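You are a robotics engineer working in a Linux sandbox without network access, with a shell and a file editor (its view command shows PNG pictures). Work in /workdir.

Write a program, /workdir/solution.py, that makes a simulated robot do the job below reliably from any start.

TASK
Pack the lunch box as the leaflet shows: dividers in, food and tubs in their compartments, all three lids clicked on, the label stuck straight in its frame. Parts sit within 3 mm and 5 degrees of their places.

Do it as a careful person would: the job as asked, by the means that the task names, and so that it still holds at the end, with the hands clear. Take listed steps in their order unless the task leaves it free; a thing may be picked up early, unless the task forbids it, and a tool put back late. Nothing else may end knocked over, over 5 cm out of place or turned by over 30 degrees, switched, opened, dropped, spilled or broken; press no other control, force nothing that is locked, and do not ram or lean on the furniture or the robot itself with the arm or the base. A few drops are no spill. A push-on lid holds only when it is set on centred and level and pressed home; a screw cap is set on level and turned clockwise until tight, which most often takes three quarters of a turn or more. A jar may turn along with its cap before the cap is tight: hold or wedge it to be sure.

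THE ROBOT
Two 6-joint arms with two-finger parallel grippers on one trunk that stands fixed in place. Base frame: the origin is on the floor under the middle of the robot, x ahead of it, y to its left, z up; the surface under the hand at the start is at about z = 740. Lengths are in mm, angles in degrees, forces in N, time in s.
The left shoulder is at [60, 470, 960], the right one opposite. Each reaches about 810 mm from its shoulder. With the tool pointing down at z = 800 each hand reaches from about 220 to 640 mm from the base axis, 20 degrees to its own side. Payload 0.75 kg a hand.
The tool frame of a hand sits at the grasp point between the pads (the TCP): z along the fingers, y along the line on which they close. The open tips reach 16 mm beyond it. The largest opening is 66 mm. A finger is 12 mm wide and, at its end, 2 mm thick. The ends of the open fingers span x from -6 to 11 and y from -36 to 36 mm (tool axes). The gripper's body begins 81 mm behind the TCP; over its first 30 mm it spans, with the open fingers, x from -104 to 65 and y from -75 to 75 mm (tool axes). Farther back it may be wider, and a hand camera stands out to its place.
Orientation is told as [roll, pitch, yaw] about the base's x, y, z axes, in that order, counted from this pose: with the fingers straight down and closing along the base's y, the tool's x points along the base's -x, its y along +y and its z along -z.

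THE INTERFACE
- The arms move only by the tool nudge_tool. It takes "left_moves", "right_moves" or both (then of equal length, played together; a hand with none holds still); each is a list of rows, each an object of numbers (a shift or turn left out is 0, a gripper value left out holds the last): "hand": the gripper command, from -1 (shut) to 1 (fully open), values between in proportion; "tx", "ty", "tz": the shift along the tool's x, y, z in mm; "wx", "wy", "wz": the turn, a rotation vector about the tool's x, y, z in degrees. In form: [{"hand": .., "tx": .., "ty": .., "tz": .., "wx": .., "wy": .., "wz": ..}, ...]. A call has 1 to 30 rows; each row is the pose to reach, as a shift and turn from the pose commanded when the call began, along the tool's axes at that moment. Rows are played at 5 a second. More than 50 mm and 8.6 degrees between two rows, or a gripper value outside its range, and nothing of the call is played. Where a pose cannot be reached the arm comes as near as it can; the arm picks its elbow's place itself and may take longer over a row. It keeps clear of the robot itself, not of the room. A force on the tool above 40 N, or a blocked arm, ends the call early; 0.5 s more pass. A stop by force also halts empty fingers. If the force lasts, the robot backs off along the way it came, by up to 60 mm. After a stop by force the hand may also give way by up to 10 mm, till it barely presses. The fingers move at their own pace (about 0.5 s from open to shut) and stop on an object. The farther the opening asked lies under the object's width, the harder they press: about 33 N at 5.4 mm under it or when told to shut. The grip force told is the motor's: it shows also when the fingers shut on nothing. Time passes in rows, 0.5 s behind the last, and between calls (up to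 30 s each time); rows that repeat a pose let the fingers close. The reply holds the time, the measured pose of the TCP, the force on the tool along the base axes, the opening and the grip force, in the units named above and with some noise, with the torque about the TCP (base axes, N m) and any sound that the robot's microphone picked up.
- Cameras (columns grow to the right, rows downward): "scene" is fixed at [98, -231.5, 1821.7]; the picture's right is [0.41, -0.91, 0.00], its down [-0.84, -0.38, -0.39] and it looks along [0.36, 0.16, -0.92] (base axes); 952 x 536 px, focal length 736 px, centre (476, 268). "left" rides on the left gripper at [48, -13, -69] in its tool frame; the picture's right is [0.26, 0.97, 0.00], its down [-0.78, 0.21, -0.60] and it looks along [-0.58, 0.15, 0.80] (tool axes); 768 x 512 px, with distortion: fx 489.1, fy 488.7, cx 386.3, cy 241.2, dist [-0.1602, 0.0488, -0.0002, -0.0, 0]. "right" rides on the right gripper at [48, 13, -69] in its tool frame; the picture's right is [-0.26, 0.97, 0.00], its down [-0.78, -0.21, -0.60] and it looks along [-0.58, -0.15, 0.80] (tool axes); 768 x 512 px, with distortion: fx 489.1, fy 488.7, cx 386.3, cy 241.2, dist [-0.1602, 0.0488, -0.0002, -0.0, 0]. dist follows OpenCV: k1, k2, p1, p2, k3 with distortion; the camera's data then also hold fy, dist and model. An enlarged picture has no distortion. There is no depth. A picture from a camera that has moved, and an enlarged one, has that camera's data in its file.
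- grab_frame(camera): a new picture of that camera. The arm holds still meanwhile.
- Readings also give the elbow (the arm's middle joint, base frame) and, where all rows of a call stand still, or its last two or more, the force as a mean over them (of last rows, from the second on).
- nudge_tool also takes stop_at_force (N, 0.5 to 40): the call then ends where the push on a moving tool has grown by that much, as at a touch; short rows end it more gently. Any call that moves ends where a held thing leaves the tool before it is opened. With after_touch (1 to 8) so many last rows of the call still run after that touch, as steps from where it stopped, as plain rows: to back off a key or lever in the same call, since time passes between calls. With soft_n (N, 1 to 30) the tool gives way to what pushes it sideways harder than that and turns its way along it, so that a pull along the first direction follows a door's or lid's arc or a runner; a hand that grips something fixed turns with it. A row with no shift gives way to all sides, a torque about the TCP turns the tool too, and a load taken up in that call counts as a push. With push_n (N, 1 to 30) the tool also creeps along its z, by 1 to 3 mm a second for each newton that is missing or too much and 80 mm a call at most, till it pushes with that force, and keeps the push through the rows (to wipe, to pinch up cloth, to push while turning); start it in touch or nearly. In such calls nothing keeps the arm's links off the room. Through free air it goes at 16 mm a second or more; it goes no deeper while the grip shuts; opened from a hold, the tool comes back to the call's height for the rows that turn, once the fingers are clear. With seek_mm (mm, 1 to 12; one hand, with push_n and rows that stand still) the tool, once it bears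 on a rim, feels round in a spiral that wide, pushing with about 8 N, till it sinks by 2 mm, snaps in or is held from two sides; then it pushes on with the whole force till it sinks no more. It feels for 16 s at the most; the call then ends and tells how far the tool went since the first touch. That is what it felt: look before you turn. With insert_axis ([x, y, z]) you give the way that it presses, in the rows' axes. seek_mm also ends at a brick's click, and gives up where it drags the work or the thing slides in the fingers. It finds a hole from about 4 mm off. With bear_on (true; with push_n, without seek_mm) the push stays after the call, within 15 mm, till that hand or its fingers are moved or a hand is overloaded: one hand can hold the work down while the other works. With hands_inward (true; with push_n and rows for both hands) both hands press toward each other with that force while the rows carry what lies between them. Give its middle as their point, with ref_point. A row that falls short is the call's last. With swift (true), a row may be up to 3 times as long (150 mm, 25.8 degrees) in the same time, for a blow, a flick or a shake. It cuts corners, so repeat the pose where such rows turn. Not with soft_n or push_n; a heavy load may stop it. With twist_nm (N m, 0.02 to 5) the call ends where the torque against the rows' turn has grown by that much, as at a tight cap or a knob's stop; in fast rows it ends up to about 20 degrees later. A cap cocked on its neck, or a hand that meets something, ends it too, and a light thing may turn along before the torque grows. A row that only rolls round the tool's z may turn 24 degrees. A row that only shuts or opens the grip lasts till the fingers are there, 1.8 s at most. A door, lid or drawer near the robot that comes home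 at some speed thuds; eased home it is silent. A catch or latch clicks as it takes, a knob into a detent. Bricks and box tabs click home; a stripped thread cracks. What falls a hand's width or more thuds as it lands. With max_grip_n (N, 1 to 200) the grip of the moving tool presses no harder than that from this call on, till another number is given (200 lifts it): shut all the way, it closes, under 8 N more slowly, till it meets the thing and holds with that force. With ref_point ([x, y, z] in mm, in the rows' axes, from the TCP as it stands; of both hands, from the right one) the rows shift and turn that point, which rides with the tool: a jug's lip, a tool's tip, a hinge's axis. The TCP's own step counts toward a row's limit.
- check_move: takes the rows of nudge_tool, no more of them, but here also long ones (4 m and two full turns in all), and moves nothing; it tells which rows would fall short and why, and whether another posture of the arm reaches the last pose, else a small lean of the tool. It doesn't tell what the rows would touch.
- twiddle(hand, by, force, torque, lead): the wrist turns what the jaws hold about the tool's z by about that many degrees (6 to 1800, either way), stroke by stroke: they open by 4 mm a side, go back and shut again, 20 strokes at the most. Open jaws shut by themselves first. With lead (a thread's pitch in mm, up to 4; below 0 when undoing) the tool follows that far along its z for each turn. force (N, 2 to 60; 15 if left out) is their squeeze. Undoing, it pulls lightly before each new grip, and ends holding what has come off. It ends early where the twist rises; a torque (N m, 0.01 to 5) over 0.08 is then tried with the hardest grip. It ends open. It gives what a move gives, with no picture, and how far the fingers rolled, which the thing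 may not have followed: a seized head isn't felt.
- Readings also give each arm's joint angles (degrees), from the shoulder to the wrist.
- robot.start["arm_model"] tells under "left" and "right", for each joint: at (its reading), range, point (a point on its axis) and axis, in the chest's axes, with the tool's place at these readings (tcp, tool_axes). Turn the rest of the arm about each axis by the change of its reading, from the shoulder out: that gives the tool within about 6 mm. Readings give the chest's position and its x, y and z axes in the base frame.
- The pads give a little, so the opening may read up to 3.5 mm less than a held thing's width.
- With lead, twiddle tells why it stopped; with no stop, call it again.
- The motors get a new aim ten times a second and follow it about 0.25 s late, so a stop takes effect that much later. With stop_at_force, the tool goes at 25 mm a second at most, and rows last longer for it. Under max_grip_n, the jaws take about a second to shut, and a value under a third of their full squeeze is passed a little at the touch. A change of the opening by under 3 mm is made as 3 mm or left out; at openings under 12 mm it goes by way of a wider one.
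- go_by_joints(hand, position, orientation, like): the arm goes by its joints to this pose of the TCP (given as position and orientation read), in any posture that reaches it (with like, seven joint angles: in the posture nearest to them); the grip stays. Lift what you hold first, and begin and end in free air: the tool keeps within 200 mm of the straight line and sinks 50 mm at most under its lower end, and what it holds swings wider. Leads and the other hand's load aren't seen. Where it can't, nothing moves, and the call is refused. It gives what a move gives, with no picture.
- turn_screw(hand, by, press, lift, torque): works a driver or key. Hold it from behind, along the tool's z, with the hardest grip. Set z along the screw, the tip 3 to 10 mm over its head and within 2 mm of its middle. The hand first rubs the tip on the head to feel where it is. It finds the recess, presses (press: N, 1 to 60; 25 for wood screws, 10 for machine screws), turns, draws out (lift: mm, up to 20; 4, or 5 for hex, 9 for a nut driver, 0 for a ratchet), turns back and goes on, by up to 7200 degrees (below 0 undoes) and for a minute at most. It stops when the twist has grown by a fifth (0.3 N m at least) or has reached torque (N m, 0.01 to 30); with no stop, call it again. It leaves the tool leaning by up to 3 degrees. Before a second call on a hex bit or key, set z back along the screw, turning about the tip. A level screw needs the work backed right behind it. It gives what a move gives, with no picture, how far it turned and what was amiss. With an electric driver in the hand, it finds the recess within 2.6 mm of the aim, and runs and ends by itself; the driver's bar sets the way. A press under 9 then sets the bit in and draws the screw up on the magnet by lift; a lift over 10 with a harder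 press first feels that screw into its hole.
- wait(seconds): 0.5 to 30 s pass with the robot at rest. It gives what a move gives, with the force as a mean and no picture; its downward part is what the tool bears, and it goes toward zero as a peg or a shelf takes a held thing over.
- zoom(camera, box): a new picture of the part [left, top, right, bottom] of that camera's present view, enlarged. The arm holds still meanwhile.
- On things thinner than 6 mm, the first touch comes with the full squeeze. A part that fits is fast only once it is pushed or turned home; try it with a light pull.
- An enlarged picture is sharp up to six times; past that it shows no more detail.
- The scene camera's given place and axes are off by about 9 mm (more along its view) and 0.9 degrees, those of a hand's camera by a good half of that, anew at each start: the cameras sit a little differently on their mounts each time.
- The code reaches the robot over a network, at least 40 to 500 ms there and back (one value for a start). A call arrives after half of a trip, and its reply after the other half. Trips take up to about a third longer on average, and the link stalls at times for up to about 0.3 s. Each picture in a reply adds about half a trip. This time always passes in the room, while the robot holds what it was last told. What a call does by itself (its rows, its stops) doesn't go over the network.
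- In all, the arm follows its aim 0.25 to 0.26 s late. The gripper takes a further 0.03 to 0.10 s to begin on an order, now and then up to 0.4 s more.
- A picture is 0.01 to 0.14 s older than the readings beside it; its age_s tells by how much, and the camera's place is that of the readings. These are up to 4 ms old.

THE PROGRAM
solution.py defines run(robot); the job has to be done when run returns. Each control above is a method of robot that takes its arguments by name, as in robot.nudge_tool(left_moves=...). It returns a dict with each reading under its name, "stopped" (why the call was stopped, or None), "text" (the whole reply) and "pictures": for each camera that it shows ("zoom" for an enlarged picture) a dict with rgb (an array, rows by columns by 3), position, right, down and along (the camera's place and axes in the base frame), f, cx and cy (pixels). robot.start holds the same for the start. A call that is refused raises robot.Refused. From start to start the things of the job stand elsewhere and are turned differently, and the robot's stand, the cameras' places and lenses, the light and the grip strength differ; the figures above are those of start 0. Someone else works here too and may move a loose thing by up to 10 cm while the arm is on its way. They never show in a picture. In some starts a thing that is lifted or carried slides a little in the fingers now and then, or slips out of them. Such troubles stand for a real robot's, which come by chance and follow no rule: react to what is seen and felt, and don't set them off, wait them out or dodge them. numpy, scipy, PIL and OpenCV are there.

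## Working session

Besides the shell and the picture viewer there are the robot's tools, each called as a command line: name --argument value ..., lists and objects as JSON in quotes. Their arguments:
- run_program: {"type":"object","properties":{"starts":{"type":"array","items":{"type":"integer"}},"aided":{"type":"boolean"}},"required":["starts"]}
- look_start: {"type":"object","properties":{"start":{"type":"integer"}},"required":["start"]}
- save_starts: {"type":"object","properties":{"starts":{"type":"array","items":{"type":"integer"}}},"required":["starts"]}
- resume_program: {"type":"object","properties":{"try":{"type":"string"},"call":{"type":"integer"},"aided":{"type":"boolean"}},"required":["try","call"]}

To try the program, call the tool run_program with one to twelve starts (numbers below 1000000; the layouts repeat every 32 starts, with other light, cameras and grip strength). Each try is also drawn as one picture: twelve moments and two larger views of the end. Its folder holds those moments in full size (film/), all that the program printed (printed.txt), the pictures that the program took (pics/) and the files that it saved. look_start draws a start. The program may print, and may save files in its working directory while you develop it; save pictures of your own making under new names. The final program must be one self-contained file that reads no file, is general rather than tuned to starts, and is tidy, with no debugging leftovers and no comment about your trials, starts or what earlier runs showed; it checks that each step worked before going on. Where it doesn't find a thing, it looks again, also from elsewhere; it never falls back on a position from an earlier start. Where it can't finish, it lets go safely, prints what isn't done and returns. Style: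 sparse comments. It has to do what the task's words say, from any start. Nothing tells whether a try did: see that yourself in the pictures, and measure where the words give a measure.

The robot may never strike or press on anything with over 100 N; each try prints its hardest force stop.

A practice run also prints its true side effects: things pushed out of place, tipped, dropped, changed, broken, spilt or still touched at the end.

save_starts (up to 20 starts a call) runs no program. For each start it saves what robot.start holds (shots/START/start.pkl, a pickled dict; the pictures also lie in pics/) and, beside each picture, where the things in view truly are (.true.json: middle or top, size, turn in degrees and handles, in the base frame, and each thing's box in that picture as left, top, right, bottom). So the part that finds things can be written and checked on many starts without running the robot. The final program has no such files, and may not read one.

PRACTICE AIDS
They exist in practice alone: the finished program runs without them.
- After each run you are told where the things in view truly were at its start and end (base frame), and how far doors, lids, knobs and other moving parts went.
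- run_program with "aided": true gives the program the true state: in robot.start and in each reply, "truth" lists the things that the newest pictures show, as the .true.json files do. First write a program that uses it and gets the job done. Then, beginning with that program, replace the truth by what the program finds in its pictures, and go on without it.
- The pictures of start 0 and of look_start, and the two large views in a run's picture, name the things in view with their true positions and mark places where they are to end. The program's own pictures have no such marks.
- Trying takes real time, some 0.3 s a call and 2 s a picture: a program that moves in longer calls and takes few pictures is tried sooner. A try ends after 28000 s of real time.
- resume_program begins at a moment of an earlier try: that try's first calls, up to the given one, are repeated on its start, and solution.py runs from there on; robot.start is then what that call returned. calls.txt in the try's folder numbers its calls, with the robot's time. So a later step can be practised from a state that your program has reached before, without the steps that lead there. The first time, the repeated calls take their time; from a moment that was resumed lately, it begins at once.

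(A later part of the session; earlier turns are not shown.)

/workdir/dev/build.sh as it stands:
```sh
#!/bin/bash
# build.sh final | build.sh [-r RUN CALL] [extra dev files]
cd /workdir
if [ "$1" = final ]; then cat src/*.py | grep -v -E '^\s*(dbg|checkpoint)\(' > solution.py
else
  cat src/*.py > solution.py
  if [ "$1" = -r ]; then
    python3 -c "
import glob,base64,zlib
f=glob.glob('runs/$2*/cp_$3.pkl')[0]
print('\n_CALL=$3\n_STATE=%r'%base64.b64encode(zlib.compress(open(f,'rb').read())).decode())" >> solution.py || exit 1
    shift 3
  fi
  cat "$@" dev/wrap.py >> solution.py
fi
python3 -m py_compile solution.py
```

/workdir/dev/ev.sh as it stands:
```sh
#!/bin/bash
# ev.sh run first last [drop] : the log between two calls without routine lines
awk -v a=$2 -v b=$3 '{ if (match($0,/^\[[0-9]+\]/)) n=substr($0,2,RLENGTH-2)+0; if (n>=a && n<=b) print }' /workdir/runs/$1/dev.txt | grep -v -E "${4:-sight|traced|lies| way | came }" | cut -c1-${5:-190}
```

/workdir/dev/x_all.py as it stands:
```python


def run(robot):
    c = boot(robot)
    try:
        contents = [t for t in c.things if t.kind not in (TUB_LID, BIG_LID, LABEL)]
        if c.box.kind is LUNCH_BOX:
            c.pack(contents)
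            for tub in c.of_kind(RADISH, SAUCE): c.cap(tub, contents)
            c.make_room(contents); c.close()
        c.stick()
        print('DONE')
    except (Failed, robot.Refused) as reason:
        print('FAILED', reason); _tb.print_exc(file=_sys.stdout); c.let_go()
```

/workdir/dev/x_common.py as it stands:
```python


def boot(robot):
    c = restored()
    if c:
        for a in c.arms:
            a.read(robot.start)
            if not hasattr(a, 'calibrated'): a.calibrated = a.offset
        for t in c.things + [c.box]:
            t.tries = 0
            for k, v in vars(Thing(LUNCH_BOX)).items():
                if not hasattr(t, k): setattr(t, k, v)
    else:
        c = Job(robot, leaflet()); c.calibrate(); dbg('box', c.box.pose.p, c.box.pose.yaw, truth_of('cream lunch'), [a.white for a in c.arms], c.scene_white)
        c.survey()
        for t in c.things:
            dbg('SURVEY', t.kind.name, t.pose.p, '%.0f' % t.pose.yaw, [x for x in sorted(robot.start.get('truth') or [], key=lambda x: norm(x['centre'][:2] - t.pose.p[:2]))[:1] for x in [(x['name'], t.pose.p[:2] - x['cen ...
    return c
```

run_program --starts '[328,334,340,341,342,343,344,345]' --aided true

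```text
start 328: the program ran to its end; ended at 376 s after 181 calls; force stops 0; side effects: none; picture: runs/091_start328/film.png
truly, at the start (base frame, mm): cream lunch box middle [366.0, -174.0, 765.0], turned -8.0 degrees; long divider middle [602.0, -125.0, 766.0], turned -90.0 degrees; short divider middle [532.0, -125.0, 766.0], turned -90.0 degrees; short divider middle [567.0, -125.0, 766.0], turned -90.0 degrees; small croquette middle [350.0, 251.0, 759.0], turned -89.0 degrees; glazed rib middle [351.0, 151.0, 758.0], turned -89.0 degrees; rice roll slice middle [352.0, 56.0, 755.0], turned -89.0 degrees; rice roll slice middle [276.0, 55.0, 755.0], turned -89.0 degrees; chicken bite middle [272.0, 254.0, 758.0], turned -89.0 degrees; chicken bite middle [272.0, 187.0, 758.0], turned -89.0 degrees; chicken bite middle [273.0, 120.0, 758.0], turned -89.0 degrees; radish tub middle [476.0, 39.0, 755.0], turned 63.0 degrees; sauce tub middle [579.0, 38.0, 755.0], turned 1.0 degrees; lunch box label middle [486.0, -458.0, 815.0], turned -79.0 degrees; round tub lid middle [733.0, 214.0, 745.0], turned -175.0 degrees; round tub lid middle [599.0, 274.0, 745.0], turned 104.0 degrees
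truly, at the end (base frame, mm): cream lunch box middle [365.0, -171.0, 765.0], turned -8.0 degrees; long divider middle [365.0, -171.0, 764.0], turned -8.0 degrees; short divider middle [405.0, -176.0, 764.0], turned -98.0 degrees; short divider middle [325.0, -165.0, 764.0], turned -98.0 degrees; small croquette middle [350.0, 251.0, 759.0], turned -89.0 degrees; glazed rib middle [351.0, 151.0, 758.0], turned -89.0 degrees; rice roll slice middle [352.0, 56.0, 755.0], turned -89.0 degrees; rice roll slice middle [276.0, 55.0, 755.0], turned -89.0 degrees; chicken bite middle [272.0, 254.0, 758.0], turned -89.0 degrees; chicken bite middle [272.0, 187.0, 758.0], turned -89.0 degrees; chicken bite middle [273.0, 120.0, 758.0], turned -89.0 degrees; radish tub middle [476.0, 39.0, 755.0], turned 63.0 degrees; sauce tub middle [579.0, 38.0, 755.0], turned 1.0 degrees; lunch box label middle [486.0, -458.0, 815.0], turned -79.0 degrees; round tub lid middle [733.0, 214.0, 745.0], turned -175.0 degrees; round tub lid middle [599.0, 274.0, 745.0], turned 104.0 degrees

start 334: the program ran to its end; ended at 508 s after 141 calls; force stops 0; side effects: none; picture: runs/091_start334/film.png
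truly, at the start (base frame, mm): cream lunch box middle [418.0, -158.0, 765.0], turned -4.0 degrees; long divider middle [667.0, -200.0, 766.0], turned -89.0 degrees; short divider middle [597.0, -201.0, 766.0], turned -89.0 degrees; short divider middle [632.0, -200.0, 766.0], turned -89.0 degrees; small croquette middle [400.0, 307.0, 759.0], turned -90.0 degrees; glazed rib middle [400.0, 208.0, 758.0], turned -90.0 degrees; rice roll slice middle [399.0, 112.0, 755.0], turned -90.0 degrees; rice roll slice middle [323.0, 113.0, 755.0], turned -90.0 degrees; chicken bite middle [322.0, 312.0, 758.0], turned -90.0 degrees; chicken bite middle [322.0, 245.0, 758.0], turned -90.0 degrees; chicken bite middle [322.0, 178.0, 758.0], turned -90.0 degrees; radish tub middle [530.0, 116.0, 755.0], turned -122.0 degrees; sauce tub middle [526.0, 212.0, 755.0], turned -103.0 degrees; lunch box label middle [606.0, -472.0, 815.0], turned -56.0 degrees; round tub lid middle [477.0, -8.0, 745.0], turned 10.0 degrees; round tub lid middle [696.0, 220.0, 745.0], turned 168.0 degrees
truly, at the end (base frame, mm): cream lunch box middle [418.0, -158.0, 765.0], turned -4.0 degrees; long divider middle [659.0, -200.0, 766.0], turned -94.0 degrees; short divider middle [606.0, -199.0, 766.0], turned -94.0 degrees; short divider middle [638.0, -199.0, 766.0], turned -94.0 degrees; small croquette middle [400.0, 307.0, 759.0], turned -90.0 degrees; glazed rib middle [400.0, 208.0, 758.0], turned -90.0 degrees; rice roll slice middle [399.0, 112.0, 755.0], turned -90.0 degrees; rice roll slice middle [323.0, 113.0, 755.0], turned -90.0 degrees; chicken bite middle [322.0, 312.0, 758.0], turned -90.0 degrees; chicken bite middle [322.0, 245.0, 758.0], turned -90.0 degrees; chicken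 bite middle [322.0, 178.0, 758.0], turned -90.0 degrees; radish tub middle [530.0, 116.0, 755.0], turned -122.0 degrees; sauce tub middle [526.0, 212.0, 755.0], turned -103.0 degrees; lunch box label middle [606.0, -472.0, 815.0], turned -56.0 degrees; round tub lid middle [477.0, -8.0, 745.0], turned 10.0 degrees; round tub lid middle [696.0, 220.0, 745.0], turned 168.0 degrees

start 340: the program ran to its end; ended at 366 s after 201 calls; force stops 0; side effects: none; picture: runs/091_start340/film.png
truly, at the start (base frame, mm): cream lunch box middle [344.0, -178.0, 765.0], turned -100.0 degrees; long divider middle [591.0, -179.0, 766.0], turned -82.0 degrees; short divider middle [521.0, -189.0, 766.0], turned -82.0 degrees; short divider middle [556.0, -184.0, 766.0], turned -82.0 degrees; small croquette middle [355.0, 248.0, 759.0], turned -82.0 degrees; glazed rib middle [369.0, 149.0, 758.0], turned -82.0 degrees; rice roll slice middle [382.0, 55.0, 755.0], turned -82.0 degrees; rice roll slice middle [307.0, 44.0, 755.0], turned -82.0 degrees; chicken bite middle [277.0, 242.0, 758.0], turned -82.0 degrees; chicken bite middle [287.0, 175.0, 758.0], turned -82.0 degrees; chicken bite middle [296.0, 109.0, 758.0], turned -82.0 degrees; radish tub middle [510.0, -38.0, 755.0], turned 23.0 degrees; sauce tub middle [555.0, 74.0, 755.0], turned -92.0 degrees; lunch box label middle [505.0, -399.0, 815.0], turned -82.0 degrees; round tub lid middle [660.0, 151.0, 745.0], turned -148.0 degrees; round tub lid middle [493.0, 202.0, 745.0], turned -170.0 degrees
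truly, at the end (base frame, mm): cream lunch box middle [341.0, -177.0, 765.0], turned -100.0 degrees; long divider middle [341.0, -177.0, 764.0], turned -100.0 degrees; short divider middle [334.0, -216.0, 764.0], turned -10.0 degrees; short divider middle [348.0, -137.0, 764.0], turned -10.0 degrees; small croquette middle [355.0, 248.0, 759.0], turned -82.0 degrees; glazed rib middle [369.0, 149.0, 758.0], turned -82.0 degrees; rice roll slice middle [382.0, 55.0, 755.0], turned -82.0 degrees; rice roll slice middle [307.0, 44.0, 755.0], turned -82.0 degrees; chicken bite middle [277.0, 242.0, 758.0], turned -82.0 degrees; chicken bite middle [287.0, 175.0, 758.0], turned -82.0 degrees; chicken bite middle [296.0, 109.0, 758.0], turned -82.0 degrees; radish tub middle [510.0, -38.0, 755.0], turned 23.0 degrees; sauce tub middle [555.0, 74.0, 755.0], turned -92.0 degrees; lunch box label middle [505.0, -399.0, 815.0], turned -82.0 degrees; round tub lid middle [660.0, 151.0, 745.0], turned -148.0 degrees; round tub lid middle [493.0, 202.0, 745.0], turned -170.0 degrees

start 341: the program ran to its end; ended at 394 s after 186 calls; force stops 0; side effects: none; picture: runs/091_start341/film.png
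truly, at the start (base frame, mm): cream lunch box middle [371.0, -240.0, 765.0], turned -174.0 degrees; long divider middle [615.0, -265.0, 766.0], turned -91.0 degrees; short divider middle [545.0, -264.0, 766.0], turned -91.0 degrees; short divider middle [580.0, -265.0, 766.0], turned -91.0 degrees; small croquette middle [340.0, 223.0, 759.0], turned -87.0 degrees; glazed rib middle [346.0, 124.0, 758.0], turned -87.0 degrees; rice roll slice middle [351.0, 28.0, 755.0], turned -87.0 degrees; rice roll slice middle [276.0, 24.0, 755.0], turned -87.0 degrees; chicken bite middle [262.0, 223.0, 758.0], turned -87.0 degrees; chicken bite middle [266.0, 156.0, 758.0], turned -87.0 degrees; chicken bite middle [270.0, 89.0, 758.0], turned -87.0 degrees; radish tub middle [468.0, -76.0, 755.0], turned 165.0 degrees; sauce tub middle [525.0, 219.0, 755.0], turned -106.0 degrees; lunch box label middle [578.0, -523.0, 815.0], turned -122.0 degrees; round tub lid middle [595.0, -12.0, 745.0], turned -165.0 degrees; round tub lid middle [605.0, 97.0, 745.0], turned -150.0 degrees
truly, at the end (base frame, mm): cream lunch box middle [369.0, -238.0, 765.0], turned -176.0 degrees; long divider middle [369.0, -238.0, 764.0], turned 5.0 degrees; short divider middle [409.0, -235.0, 764.0], turned -86.0 degrees; short divider middle [329.0, -241.0, 764.0], turned -86.0 degrees; small croquette middle [340.0, 223.0, 759.0], turned -87.0 degrees; glazed rib middle [346.0, 124.0, 758.0], turned -87.0 degrees; rice roll slice middle [351.0, 28.0, 755.0], turned -87.0 degrees; rice roll slice middle [276.0, 24.0, 755.0], turned -87.0 degrees; chicken bite middle [262.0, 223.0, 758.0], turned -87.0 degrees; chicken bite middle [266.0, 156.0, 758.0], turned -87.0 degrees; chicken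 bite middle [270.0, 89.0, 758.0], turned -87.0 degrees; radish tub middle [468.0, -76.0, 755.0], turned 165.0 degrees; sauce tub middle [525.0, 219.0, 755.0], turned -106.0 degrees; lunch box label middle [578.0, -523.0, 815.0], turned -122.0 degrees; round tub lid middle [595.0, -12.0, 745.0], turned -165.0 degrees; round tub lid middle [605.0, 97.0, 745.0], turned -150.0 degrees

start 342: the program ran to its end; ended at 382 s after 191 calls; force stops 0; side effects: none; picture: runs/091_start342/film.png
truly, at the start (base frame, mm): cream lunch box middle [383.0, -81.0, 765.0], turned -92.0 degrees; long divider middle [582.0, -108.0, 766.0], turned -95.0 degrees; short divider middle [513.0, -102.0, 766.0], turned -95.0 degrees; short divider middle [548.0, -105.0, 766.0], turned -95.0 degrees; small croquette middle [358.0, 306.0, 759.0], turned -89.0 degrees; glazed rib middle [360.0, 206.0, 758.0], turned -89.0 degrees; rice roll slice middle [362.0, 111.0, 755.0], turned -89.0 degrees; rice roll slice middle [286.0, 109.0, 755.0], turned -89.0 degrees; chicken bite middle [280.0, 308.0, 758.0], turned -89.0 degrees; chicken bite middle [282.0, 242.0, 758.0], turned -89.0 degrees; chicken bite middle [283.0, 175.0, 758.0], turned -89.0 degrees; radish tub middle [564.0, 52.0, 755.0], turned -92.0 degrees; sauce tub middle [548.0, 356.0, 755.0], turned -15.0 degrees; lunch box label middle [546.0, -396.0, 815.0], turned -77.0 degrees; round tub lid middle [505.0, 171.0, 745.0], turned 72.0 degrees; round tub lid middle [666.0, 270.0, 745.0], turned -7.0 degrees
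truly, at the end (base frame, mm): cream lunch box middle [380.0, -78.0, 765.0], turned -90.0 degrees; long divider middle [380.0, -78.0, 764.0], turned -90.0 degrees; short divider middle [381.0, -118.0, 764.0], turned -180.0 degrees; short divider middle [381.0, -38.0, 764.0], turned 180.0 degrees; small croquette middle [358.0, 306.0, 759.0], turned -89.0 degrees; glazed rib middle [360.0, 206.0, 758.0], turned -89.0 degrees; rice roll slice middle [362.0, 111.0, 755.0], turned -89.0 degrees; rice roll slice middle [286.0, 109.0, 755.0], turned -89.0 degrees; chicken bite middle [280.0, 308.0, 758.0], turned -89.0 degrees; chicken bite middle [282.0, 242.0, 758.0], turned -89.0 degrees; chicken bite middle [283.0, 175.0, 758.0], turned -89.0 degrees; radish tub middle [564.0, 52.0, 755.0], turned -92.0 degrees; sauce tub middle [548.0, 356.0, 755.0], turned -15.0 degrees; lunch box label middle [546.0, -396.0, 815.0], turned -77.0 degrees; round tub lid middle [505.0, 171.0, 745.0], turned 72.0 degrees; round tub lid middle [666.0, 270.0, 745.0], turned -7.0 degrees

start 343: the program ran to its end; ended at 388 s after 200 calls; force stops 0; side effects: none; picture: runs/091_start343/film.png
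truly, at the start (base frame, mm): cream lunch box middle [323.0, -86.0, 765.0], turned -79.0 degrees; long divider middle [556.0, -166.0, 766.0], turned -87.0 degrees; short divider middle [486.0, -170.0, 766.0], turned -87.0 degrees; short divider middle [521.0, -168.0, 766.0], turned -87.0 degrees; small croquette middle [291.0, 359.0, 759.0], turned -86.0 degrees; glazed rib middle [299.0, 259.0, 758.0], turned -86.0 degrees; rice roll slice middle [306.0, 164.0, 755.0], turned -86.0 degrees; rice roll slice middle [230.0, 159.0, 755.0], turned -86.0 degrees; chicken bite middle [213.0, 357.0, 758.0], turned -86.0 degrees; chicken bite middle [218.0, 291.0, 758.0], turned -86.0 degrees; chicken bite middle [223.0, 224.0, 758.0], turned -86.0 degrees; radish tub middle [412.0, 329.0, 755.0], turned 105.0 degrees; sauce tub middle [569.0, -2.0, 755.0], turned 174.0 degrees; lunch box label middle [475.0, -410.0, 815.0], turned -94.0 degrees; round tub lid middle [623.0, 235.0, 745.0], turned -161.0 degrees; round tub lid middle [434.0, 185.0, 745.0], turned -85.0 degrees
truly, at the end (base frame, mm): cream lunch box middle [317.0, -82.0, 765.0], turned -80.0 degrees; long divider middle [317.0, -82.0, 764.0], turned -80.0 degrees; short divider middle [324.0, -122.0, 764.0], turned -169.0 degrees; short divider middle [310.0, -41.0, 764.0], turned 10.0 degrees; small croquette middle [291.0, 359.0, 759.0], turned -86.0 degrees; glazed rib middle [299.0, 259.0, 758.0], turned -86.0 degrees; rice roll slice middle [306.0, 164.0, 755.0], turned -86.0 degrees; rice roll slice middle [230.0, 159.0, 755.0], turned -86.0 degrees; chicken bite middle [213.0, 357.0, 758.0], turned -86.0 degrees; chicken bite middle [218.0, 291.0, 758.0], turned -86.0 degrees; chicken bite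 middle [223.0, 224.0, 758.0], turned -86.0 degrees; radish tub middle [412.0, 329.0, 755.0], turned 105.0 degrees; sauce tub middle [569.0, -2.0, 755.0], turned 174.0 degrees; lunch box label middle [475.0, -410.0, 815.0], turned -94.0 degrees; round tub lid middle [623.0, 235.0, 745.0], turned -161.0 degrees; round tub lid middle [434.0, 185.0, 745.0], turned -85.0 degrees

start 344: the program ran to its end; ended at 414 s after 205 calls; force stops 0; side effects: none; picture: runs/091_start344/film.png
truly, at the start (base frame, mm): cream lunch box middle [364.0, -117.0, 765.0], turned -90.0 degrees; long divider middle [592.0, -184.0, 766.0], turned -101.0 degrees; short divider middle [523.0, -171.0, 766.0], turned -101.0 degrees; short divider middle [557.0, -177.0, 766.0], turned -101.0 degrees; small croquette middle [353.0, 308.0, 759.0], turned -84.0 degrees; glazed rib middle [364.0, 209.0, 758.0], turned -84.0 degrees; rice roll slice middle [375.0, 114.0, 755.0], turned -84.0 degrees; rice roll slice middle [299.0, 106.0, 755.0], turned -84.0 degrees; chicken bite middle [275.0, 304.0, 758.0], turned -84.0 degrees; chicken bite middle [283.0, 237.0, 758.0], turned -84.0 degrees; chicken bite middle [290.0, 171.0, 758.0], turned -84.0 degrees; radish tub middle [479.0, 132.0, 755.0], turned 10.0 degrees; sauce tub middle [500.0, 217.0, 755.0], turned 21.0 degrees; lunch box label middle [547.0, -416.0, 815.0], turned -118.0 degrees; round tub lid middle [515.0, -19.0, 745.0], turned 0.0 degrees; round tub lid middle [568.0, 92.0, 745.0], turned -139.0 degrees
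truly, at the end (base frame, mm): cream lunch box middle [368.0, -116.0, 765.0], turned -89.0 degrees; long divider middle [368.0, -116.0, 764.0], turned -89.0 degrees; short divider middle [369.0, -157.0, 764.0], turned -179.0 degrees; short divider middle [368.0, -76.0, 764.0], turned -179.0 degrees; small croquette middle [353.0, 308.0, 759.0], turned -84.0 degrees; glazed rib middle [364.0, 209.0, 758.0], turned -84.0 degrees; rice roll slice middle [375.0, 114.0, 755.0], turned -84.0 degrees; rice roll slice middle [299.0, 106.0, 755.0], turned -84.0 degrees; chicken bite middle [275.0, 304.0, 758.0], turned -84.0 degrees; chicken bite middle [283.0, 237.0, 758.0], turned -84.0 degrees; chicken bite middle [290.0, 171.0, 758.0], turned -84.0 degrees; radish tub middle [479.0, 132.0, 755.0], turned 10.0 degrees; sauce tub middle [500.0, 217.0, 755.0], turned 21.0 degrees; lunch box label middle [547.0, -416.0, 815.0], turned -118.0 degrees; round tub lid middle [515.0, -19.0, 745.0], turned 0.0 degrees; round tub lid middle [568.0, 92.0, 745.0], turned -139.0 degrees

start 345: the program ran to its end; ended at 421 s after 204 calls; force stops 0; side effects: none; picture: runs/091_start345/film.png
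truly, at the start (base frame, mm): cream lunch box middle [363.0, -167.0, 765.0], turned -86.0 degrees; long divider middle [605.0, -147.0, 766.0], turned -90.0 degrees; short divider middle [535.0, -147.0, 766.0], turned -90.0 degrees; short divider middle [570.0, -147.0, 766.0], turned -90.0 degrees; small croquette middle [344.0, 322.0, 759.0], turned -86.0 degrees; glazed rib middle [351.0, 223.0, 758.0], turned -86.0 degrees; rice roll slice middle [357.0, 128.0, 755.0], turned -86.0 degrees; rice roll slice middle [281.0, 123.0, 755.0], turned -86.0 degrees; chicken bite middle [266.0, 322.0, 758.0], turned -86.0 degrees; chicken bite middle [270.0, 255.0, 758.0], turned -86.0 degrees; chicken bite middle [275.0, 188.0, 758.0], turned -86.0 degrees; radish tub middle [512.0, 168.0, 755.0], turned 120.0 degrees; sauce tub middle [526.0, 297.0, 755.0], turned -53.0 degrees; lunch box label middle [493.0, -463.0, 815.0], turned -56.0 degrees; round tub lid middle [527.0, 24.0, 745.0], turned -175.0 degrees; round tub lid middle [655.0, 223.0, 745.0], turned 94.0 degrees
truly, at the end (base frame, mm): cream lunch box middle [360.0, -170.0, 765.0], turned -86.0 degrees; long divider middle [360.0, -170.0, 764.0], turned -86.0 degrees; short divider middle [363.0, -210.0, 764.0], turned -176.0 degrees; short divider middle [357.0, -129.0, 764.0], turned 4.0 degrees; small croquette middle [344.0, 322.0, 759.0], turned -86.0 degrees; glazed rib middle [351.0, 223.0, 758.0], turned -86.0 degrees; rice roll slice middle [357.0, 128.0, 755.0], turned -86.0 degrees; rice roll slice middle [281.0, 123.0, 755.0], turned -86.0 degrees; chicken bite middle [266.0, 322.0, 758.0], turned -86.0 degrees; chicken bite middle [270.0, 255.0, 758.0], turned -86.0 degrees; chicken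 bite middle [275.0, 188.0, 758.0], turned -86.0 degrees; radish tub middle [512.0, 168.0, 755.0], turned 120.0 degrees; sauce tub middle [526.0, 297.0, 755.0], turned -53.0 degrees; lunch box label middle [493.0, -463.0, 815.0], turned -56.0 degrees; round tub lid middle [527.0, 24.0, 745.0], turned -175.0 degrees; round tub lid middle [655.0, 223.0, 745.0], turned 94.0 degrees
```

```bash
cd /workdir; for d in runs/091_*; do echo $d; grep -E "FAKE|pivoted|slid|mishap|FAILED|DONE|stopped" $d/dev.txt | cut -c1-110 | head -30; done; dev/ev.sh 091_start334 60 141 "sight|lies| way | came " | head -70
```

```text
runs/091_start328
[72] FAKE long divider 15.4 7.5
[81]    pivoted -14.9 drop 5.7 fit 1.00 vis 0.09 [([371.0, -175.0, 829.0], -8.0, 16)]
[81]    slid 0.6 fit 0.99 gain 0.00
[114] FAKE short divider 21.8 3.7
[124]    pivoted 22.2 drop 3.3 fit 0.75 vis 0.10 [([323.0, -172.0, 836.0], -98.0, 22)]
[124]    slid 0.4 fit 0.97 gain 0.02
[154] FAKE short divider 15.2 5.2
[163]    pivoted 15.2 drop 3.8 fit 0.69 vis 0.12 [([404.0, -184.0, 838.0], -99.0, 15)]
[163]    slid 0.9 fit 0.99 gain 0.00
DONE
runs/091_start334
[72] FAKE long divider 16.2 6.5
   <call 82 t=204.0> stopped in row 10 (right hand): the held thing left the tool; the commanded pose is now t
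[82]    mishap the long divider slipped out
FAILED the short divider isn't to be found
    raise Mishap("the %s hand was stopped on its way" % arm.side)
<run_path>.Mishap: the right hand was stopped on its way
    raise Mishap("the %s slipped out" % kind.name) from mishap
runs/091_start340
[72] FAKE long divider 21.2 3.5
[83]    pivoted 20.3 drop 4.3 fit 1.00 vis 0.10 [([345.0, -183.0, 831.0], -100.0, 20)]
[83]    slid 0.4 fit 0.97 gain 0.00
[117] FAKE short divider -14.5 4.9
[128]    pivoted 15.1 drop 5.0 fit 0.96 vis 0.12 [([351.0, -138.0, 849.0], -10.0, 14)]
[128]    slid -0.8 fit 0.99 gain 0.00
[157] FAKE short divider -13.1 8.4
[167]    pivoted 13.3 drop 6.2 fit 0.95 vis 0.12 [([335.0, -216.0, 846.0], -10.0, 13)]
[167]    slid 0.3 fit 0.94 gain -0.00
[180]    mishap the short divider doesn't meet the wall
[183]    pivoted 12.7 drop 5.9 fit 1.00 vis 0.12 [([336.0, -216.0, 846.0], -9.0, 0)]
[183]    slid -0.8 fit 1.00 gain 0.00
DONE
runs/091_start341
[72] FAKE long divider 18.4 6.8
[83]    pivoted -17.1 drop 8.3 fit 0.81 vis 0.28 [([378.0, -241.0, 828.0], 6.0, 19)]
[83]    slid 1.4 fit 0.95 gain 0.00
[114] FAKE short divider 13.7 7.2
[125]    pivoted 13.9 drop 6.2 fit 0.93 vis 0.19 [([329.0, -247.0, 836.0], -85.0, 14)]
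[125]    slid 0.0 fit 0.00 gain 0.00
[154] FAKE short divider -22.9 5.5
[164]    pivoted -22.9 drop 6.4 fit 0.93 vis 0.34 [([409.0, -229.0, 851.0], -85.0, 23)]
[164]    slid 4.0 fit 0.50 gain 0.50
DONE
runs/091_start342
[72] FAKE long divider 13.1 8.1
[81]    pivoted 13.1 drop 9.2 fit 1.00 vis 0.09 [([386.0, -86.0, 829.0], -92.0, 13)]
[81]    slid 0.3 fit 0.95 gain 0.00
[114] FAKE short divider 18.7 7.9
[124]    pivoted 18.9 drop 8.6 fit 0.67 vis 0.10 [([383.0, -36.0, 829.0], 178.0, 18)]
[124]    slid 0.0 fit 0.00 gain 0.00
[161] FAKE short divider 22.4 7.5
[170]    pivoted 22.3 drop 8.0 fit 0.67 vis 0.12 [([374.0, -122.0, 830.0], 179.0, 22)]
[170]    slid 0.1 fit 0.92 gain 0.00
DONE
runs/091_start343
[73] FAKE long divider 20.5 4.4
[84]    pivoted 21.8 drop 5.3 fit 0.74 vis 0.08 [([325.0, -88.0, 841.0], -80.0, 22)]
[84]    slid -0.7 fit 0.95 gain 0.00
[117] FAKE short divider -21.0 4.7
[132]    pivoted 22.7 drop 6.0 fit 0.96 vis 0.11 [([314.0, -42.0, 852.0], 10.0, 21)]
[132]    slid -2.1 fit 0.93 gain 0.00
[166] FAKE short divider -22.7 5.6
[177]    pivoted -22.3 drop 5.0 fit 0.75 vis 0.11 [([329.0, -120.0, 852.0], -169.0, 23)]
[177]    slid 0.1 fit 1.00 gain 0.00
DONE
runs/091_start344
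[73] FAKE long divider 20.8 8.5
[83]    pivoted 20.7 drop 8.2 fit 1.00 vis 0.10 [([365.0, -125.0, 826.0], -90.0, 21)]
[83]    slid 1.2 fit 0.97 gain 0.00
[95]    mishap the long divider doesn't meet the wall
[98]    pivoted 20.8 drop 8.1 fit 1.00 vis 0.10 [([364.0, -115.0, 765.0], -90.0, 0)]
[98]    slid 1.1 fit 0.98 gain 0.00
[128] FAKE short divider 20.5 5.1
[139]    pivoted 20.9 drop 4.1 fit 0.67 vis 0.12 [([363.0, -79.0, 836.0], 180.0, 20)]
[139]    slid 4.1 fit 0.99 gain 0.00
[171] FAKE short divider 12.4 8.1
[182]    pivoted 11.2 drop 5.9 fit 0.69 vis 0.12 [([362.0, -160.0, 835.0], 180.0, 13)]
[182]    slid 2.6 fit 0.82 gain 0.00
DONE
runs/091_start345
[75] FAKE long divider 21.2 6.0
[86]    pivoted -19.9 drop 4.0 fit 1.00 vis 0.07 [([365.0, -171.0, 830.0], -86.0, 22)]
[86]    slid 1.6 fit 0.98 gain 0.00
[120] FAKE short divider 21.1 6.2
[130]    pivoted -20.2 drop 4.9 fit 0.94 vis 0.09 [([367.0, -129.0, 831.0], 4.0, 22)]
[130]    slid -0.5 fit 1.00 gain 0.00
[159] FAKE short divider 18.4 6.2
[169]    pivoted 17.2 drop 5.8 fit 1.00 vis 0.09 [([361.0, -211.0, 834.0], -176.0, 18)]
[169]    slid 0.1 fit 0.89 gain 0.00
[182]    mishap the short divider doesn't meet the wall
[185]    pivoted 18.4 drop 6.5 fit 0.62 vis 0.09 [([366.0, -210.0, 846.0], -175.0, 1)]
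[185]    slid 0.0 fit 0.00 gain 0.00
DONE
[60]       traced sauce tub [530.09 211.4  740.  ] -0.0 fit 1.00 vis 1.00 like 0.94 [([526.0, 212.0, 755.0], -103.0, 0)]
[60]       traced [-0.75 -0.75  2.  ] 0.72 of 1.00
[61]       traced label [ 607.04 -473.29  815.5 ] -56.4 fit 1.00 vis 1.00 like 0.85 [([606.0, -472.0, 815.0], -56.0, 0)]
[61]       traced big lid [ 417.56 -406.42  740.  ] -96.3 fit 1.00 vis 1.00 like 1.00 [([606.0, -472.0, 815.0], -56.0, 0)]
[61] SURVEY long divider [ 669.25 -201.01  746.  ] -89 [('long divider', array([ 2.25, -1.01]))]
[61] SURVEY short divider [ 634.34 -201.52  746.  ] -89 [('short divider', array([ 2.34, -1.52]))]
[61] SURVEY short divider [ 599.31 -201.97  746.  ] -89 [('short divider', array([ 2.31, -0.97]))]
[61] SURVEY croquette [404.28 306.62 744.  ] -90 [('small croquette', array([ 4.28, -0.38]))]
[61] SURVEY rib [403.45 206.53 744.  ] -91 [('glazed rib', array([ 3.45, -1.47]))]
[61] SURVEY chicken bite [324.96 177.55 744.  ] -0 [('chicken bite', array([ 2.96, -0.45]))]
[61] SURVEY chicken bite [325.69 244.62 744.  ] -0 [('chicken bite', array([ 3.69, -0.38]))]
[61] SURVEY chicken bite [326.16 311.59 744.  ] 0 [('chicken bite', array([ 4.16, -0.41]))]
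[61] SURVEY rice roll [402.59 112.05 744.  ] 0 [('rice roll slice', array([3.59, 0.05]))]
[61] SURVEY rice roll [326.56 112.6  744.  ] 0 [('rice roll slice', array([ 3.56, -0.4 ]))]
[61] SURVEY radish tub [532.96 114.99 740.  ] -0 [('radish tub', array([ 2.96, -1.01]))]
[61] SURVEY sauce tub [530.09 211.4  740.  ] -0 [('sauce tub', array([ 4.09, -0.6 ]))]
[61] SURVEY tub lid [478.62  -7.56 740.  ] 0 [('round tub lid', array([1.62, 0.44]))]
[61] SURVEY tub lid [698.03 217.94 740.  ] 0 [('round tub lid', array([ 2.03, -2.06]))]
[61] SURVEY big lid [ 417.56 -406.42  740.  ] -96 [('lunch box label', array([-188.44,   65.58]))]
[61] SURVEY label [ 607.04 -473.29  815.5 ] -56 [('lunch box label', array([ 1.04, -1.29]))]
== checkpoint 61 t 123.5
[62]       traced long divider [ 669.57 -201.28  746.  ] -89.3 fit 0.96 vis 1.00 like 0.96 [([667.0, -200.0, 766.0], -89.0, 0)]
[62]       traced long divider [ 669.57 -201.28  746.  ] -89.3 fit 0.96 vis 1.00 like 0.96 [([667.0, -200.0, 766.0], -89.0, 0)]
[62]       traced short divider [ 634.61 -201.82  746.  ] -89.3 fit 1.00 vis 1.00 like 0.96 [([632.0, -200.0, 766.0], -89.0, 0)]
[62]       traced short divider [ 634.61 -201.82  746.  ] -89.3 fit 1.00 vis 1.00 like 0.96 [([632.0, -200.0, 766.0], -89.0, 0)]
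[62]       traced short divider [ 599.63 -202.25  746.  ] -89.3 fit 1.00 vis 1.00 like 0.80 [([597.0, -201.0, 766.0], -89.0, 0)]
[62]       traced short divider [ 599.63 -202.25  746.  ] -89.3 fit 1.00 vis 1.00 like 0.80 [([597.0, -201.0, 766.0], -89.0, 0)]
[62] long divider right boxed cost 24.6 lean 21 [ 420.12 -158.31  744.  ] [ 19.04  59.84  46.6    5.04  53.26 103.92] [34.89 49.44 67.61  6.62 70.67 35.71]
[65]    spot [-0.81 -0.01  0.06]
[69]       lower [ 0.21 -0.88 -1.31 -0.11  0.37  0.22] [-12.8  -4.9   0.8]
[71]    grip [ 0.41 -0.97 -1.32 -0.1   0.28  0.2 ] width 3.1 force 33.3
[72] FAKE long divider 16.2 6.5
   <call 82 t=204.0> stopped in row 10 (right hand): the held thing left the tool; the commanded pose is now the measured one []
[82]    mishap the long divider slipped out
[85]       traced short divider [ 637.56 -200.53  746.  ] -94.5 fit 0.91 vis 1.00 like 0.96 [([638.0, -199.0, 766.0], -94.0, 8)]
[85]       traced short divider [ 637.56 -200.53  746.  ] -94.5 fit 0.91 vis 1.00 like 0.96 [([638.0, -199.0, 766.0], -94.0, 8)]
[86]       traced long divider [ 669.34 -201.28  746.  ] -94.5 fit 0.50 vis 1.00 like 0.49 [([659.0, -200.0, 766.0], -94.0, 73)]
[86]       traced long divider [ 605.01 -234.87  746.  ] -94.4 fit 0.69 vis 1.00 like 0.69 [([606.0, -199.0, 766.0], -94.0, 0)]
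[86]       traced long divider [ 610.41 -164.63  746.  ] -94.4 fit 0.69 vis 1.00 like 0.70 [([606.0, -199.0, 766.0], -94.0, 0)]
[86]       traced long divider [ 610.41 -164.63  746.  ] -94.4 fit 0.69 vis 1.00 like 0.70 [([606.0, -199.0, 766.0], -94.0, 0)]
[86]       traced long divider [ 646.95 -199.85  746.  ] -94.7 fit 0.09 vis 1.00 like 0.55 [([638.0, -199.0, 766.0], -94.0, 8)]
[86]       traced long divider [ 698.44 -134.72  746.  ] -166.9 fit 0.09 vis 1.00 like 0.53 [([659.0, -200.0, 766.0], -94.0, 73)]
[87]       traced long divider [ 669.41 -201.01  746.  ] -94.6 fit 0.51 vis 1.00 like 0.54 [([659.0, -200.0, 766.0], -94.0, 73)]
[87]       traced long divider [ 604.64 -234.88  746.  ] -94.5 fit 0.68 vis 1.00 like 0.73 [([606.0, -199.0, 766.0], -94.0, 0)]
[87]       traced long divider [ 610.09 -164.04  746.  ] -94.5 fit 0.69 vis 1.00 like 0.71 [([606.0, -199.0, 766.0], -94.0, 0)]
[87]       traced long divider [ 709.07 -127.65  746.  ] -158.3 fit 0.13 vis 1.00 like 0.26 [([659.0, -200.0, 766.0], -94.0, 73)]
[87]       traced long divider [ 709.42 -233.22  746.  ] -169.9 fit 0.13 vis 1.00 like 0.51 [([659.0, -200.0, 766.0], -94.0, 73)]
[87]       traced long divider [ 618.06 -192.26  746.  ] -117.0 fit 0.13 vis 1.00 like 0.62 [([606.0, -199.0, 766.0], -94.0, 0)]
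[87]       traced long divider [ 708.74 -227.6   746.  ] -172.7 fit 0.14 vis 1.00 like 0.66 [([659.0, -200.0, 766.0], -94.0, 73)]
[91]       traced long divider [ 611.19 -162.29  746.  ] -94.4 fit 0.59 vis 1.00 like 0.79 [([606.0, -199.0, 766.0], -94.0, 0)]
[91]       traced long divider [ 610.94 -165.44  746.  ] -94.4 fit 0.67 vis 1.00 like 0.78 [([606.0, -199.0, 766.0], -94.0, 0)]
[91]       traced long divider [ 605.71 -233.99  746.  ] -94.4 fit 0.68 vis 1.00 like 0.81 [([606.0, -199.0, 766.0], -94.0, 0)]
[91]       traced long divider [ 667.99 -185.44  746.  ] -124.4 fit 0.13 vis 1.00 like 0.48 [([659.0, -200.0, 766.0], -94.0, 73)]
[91]       traced long divider [ 600.25 -165.32  746.  ] -88.6 fit 0.16 vis 0.96 like 0.78 [([606.0, -199.0, 766.0], -94.0, 0)]
[95]       traced long divider [ 605.65 -234.15  746.  ] -94.4 fit 0.83 vis 0.83 like 0.73 [([606.0, -199.0, 766.0], -94.0, 0)]
[95]       traced long divider [ 605.65 -234.15  746.  ] -94.4 fit 0.83 vis 0.83 like 0.73 [([606.0, -199.0, 766.0], -94.0, 0)]
[96]       traced short divider [ 662.54 -150.2   746.  ] -166.7 fit 0.11 vis 1.00 like 0.52 [([659.0, -200.0, 766.0], -94.0, 73)]
[96]       traced short divider [ 676.77 -140.01  746.  ] -161.2 fit 0.14 vis 1.00 like 0.67 [([659.0, -200.0, 766.0], -94.0, 73)]
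[97]       traced short divider [ 663.38 -152.18  746.  ] -165.1 fit 0.11 vis 1.00 like 0.46 [([659.0, -200.0, 766.0], -94.0, 73)]
[97]       traced short divider [ 620.23 -242.39  746.  ] -65.1 fit 0.18 vis 1.00 like 0.69 [([606.0, -199.0, 766.0], -94.0, 0)]
[101]       traced short divider [ 655.67 -218.85  746.  ] -130.5 fit 0.11 vis 1.00 like 0.74 [([659.0, -200.0, 766.0], -94.0, 73)]
[105]       traced short divider [ 627.   -330.46  746.  ] -94.9 fit 0.31 vis 0.64 like 0.74 [([638.0, -199.0, 766.0], -94.0, 8)]
[109]       traced short divider [ 623.75 -201.11  746.  ] -81.8 fit 0.22 vis 0.65 like 0.63 [([638.0, -199.0, 766.0], -94.0, 8)]
[109]       traced short divider [ 617.98 -235.62  746.  ] -78.8 fit 0.12 vis 0.58 like 0.93 [([606.0, -199.0, 766.0], -94.0, 0)]
[109]       traced short divider [ 585.41 -227.44  746.  ] -150.0 fit 0.06 vis 1.00 like 0.86 [([606.0, -199.0, 766.0], -94.0, 0)]
[113]       traced short divider [ 651.22 -236.18  746.  ] -86.0 fit 0.11 vis 0.83 like 0.52 [([659.0, -200.0, 766.0], -94.0, 73)]
[113]       traced short divider [ 662.56 -236.43  746.  ] -94.5 fit 0.46 vis 1.00 like 0.48 [([659.0, -200.0, 766.0], -94.0, 73)]
[121]       traced short divider [ 622.28 -231.63  746.  ] -76.8 fit 0.06 vis 0.92 like 0.91 [([638.0, -199.0, 766.0], -94.0, 8)]
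[121]       traced short divider [ 653.98 -228.98  746.  ] -94.6 fit 0.37 vis 0.85 like 0.66 [([659.0, -200.0, 766.0], -94.0, 73)]
[121]       traced short divider [ 663.34 -284.31  746.  ] -1.8 fit 0.16 vis 0.45 like 0.82 [([659.0, -200.0, 766.0], -94.0, 73)]
```

```bash
cd /workdir && grep -c "divider slipped out" runs/0[5-9]*/dev.txt | grep -v ":0"; ls -d runs/0[5-9]* | wc -l; grep -h "slipped out" runs/0[6-9]*/dev.txt | grep mishap | sed -E 's/\[[0-9]+\] +//' | sort | uniq -c; dev/build.sh -r 090_start329 749 dev/x_common.py dev/x_all.py
```

```text
runs/091_start334/dev.txt:2
172
      1     raise Mishap("the %s slipped out" % kind.name) from mishap
      3 mishap the chicken bite slipped out
      1 mishap the croquette slipped out
      1 mishap the long divider slipped out
```

resume_program --try "runs/090_start329" --call 749 --aided true

```text
start 329: the program ran to its end; ended at 2089 s after 244 calls; force stops 0; side effects: none; picture: runs/092_start329/film.png
truly, at the start (base frame, mm): cream lunch box middle [376.0, -109.0, 765.0], turned 82.0 degrees; long divider middle [612.0, -193.0, 766.0], turned -82.0 degrees; short divider middle [543.0, -202.0, 766.0], turned -82.0 degrees; short divider middle [577.0, -198.0, 766.0], turned -82.0 degrees; small croquette middle [389.0, 312.0, 759.0], turned -98.0 degrees; glazed rib middle [376.0, 213.0, 758.0], turned -98.0 degrees; rice roll slice middle [363.0, 119.0, 755.0], turned -98.0 degrees; rice roll slice middle [288.0, 129.0, 755.0], turned -98.0 degrees; chicken bite middle [312.0, 327.0, 758.0], turned -98.0 degrees; chicken bite middle [303.0, 261.0, 758.0], turned -98.0 degrees; chicken bite middle [294.0, 194.0, 758.0], turned -98.0 degrees; radish tub middle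 [542.0, 82.0, 755.0], turned 137.0 degrees; sauce tub middle [555.0, 186.0, 755.0], turned -140.0 degrees; lunch box label middle [554.0, -478.0, 815.0], turned -62.0 degrees; round tub lid middle [567.0, 301.0, 745.0], turned -81.0 degrees; round tub lid middle [658.0, 197.0, 745.0], turned 54.0 degrees
truly, at the end (base frame, mm): cream lunch box middle [371.0, -103.0, 765.0], turned 82.0 degrees; long divider middle [371.0, -103.0, 764.0], turned -98.0 degrees; short divider middle [365.0, -144.0, 764.0], turned -8.0 degrees; short divider middle [377.0, -64.0, 764.0], turned -8.0 degrees; small croquette middle [426.0, -30.0, 759.0], turned -98.0 degrees; glazed rib middle [415.0, -111.0, 758.0], turned -98.0 degrees; rice roll slice middle [319.0, -13.0, 755.0], turned -107.0 degrees; rice roll slice middle [360.0, -20.0, 755.0], turned -90.0 degrees; chicken bite middle [384.0, -187.0, 758.0], turned -136.0 degrees; chicken bite middle [418.0, -212.0, 758.0], turned -26.0 degrees; chicken bite middle [424.0, -171.0, 758.0], turned -14.0 degrees; radish tub middle [329.0, -97.0, 759.0], turned 13.0 degrees; sauce tub middle [317.0, -178.0, 759.0], turned 154.0 degrees; lunch box label middle [371.0, -105.0, 793.0], turned -97.0 degrees; round tub lid middle [317.0, -178.0, 773.0], turned -124.0 degrees; round tub lid middle [329.0, -97.0, 773.0], turned 16.0 degrees
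```

```bash
cd /workdir && dev/build.sh final && python3 dev/lint.py 120; cp solution.py final_092.py; dev/build.sh dev/x_common.py dev/x_all.py
```

```text
undefined set()
2688 lines; long: [] over120: 0
```

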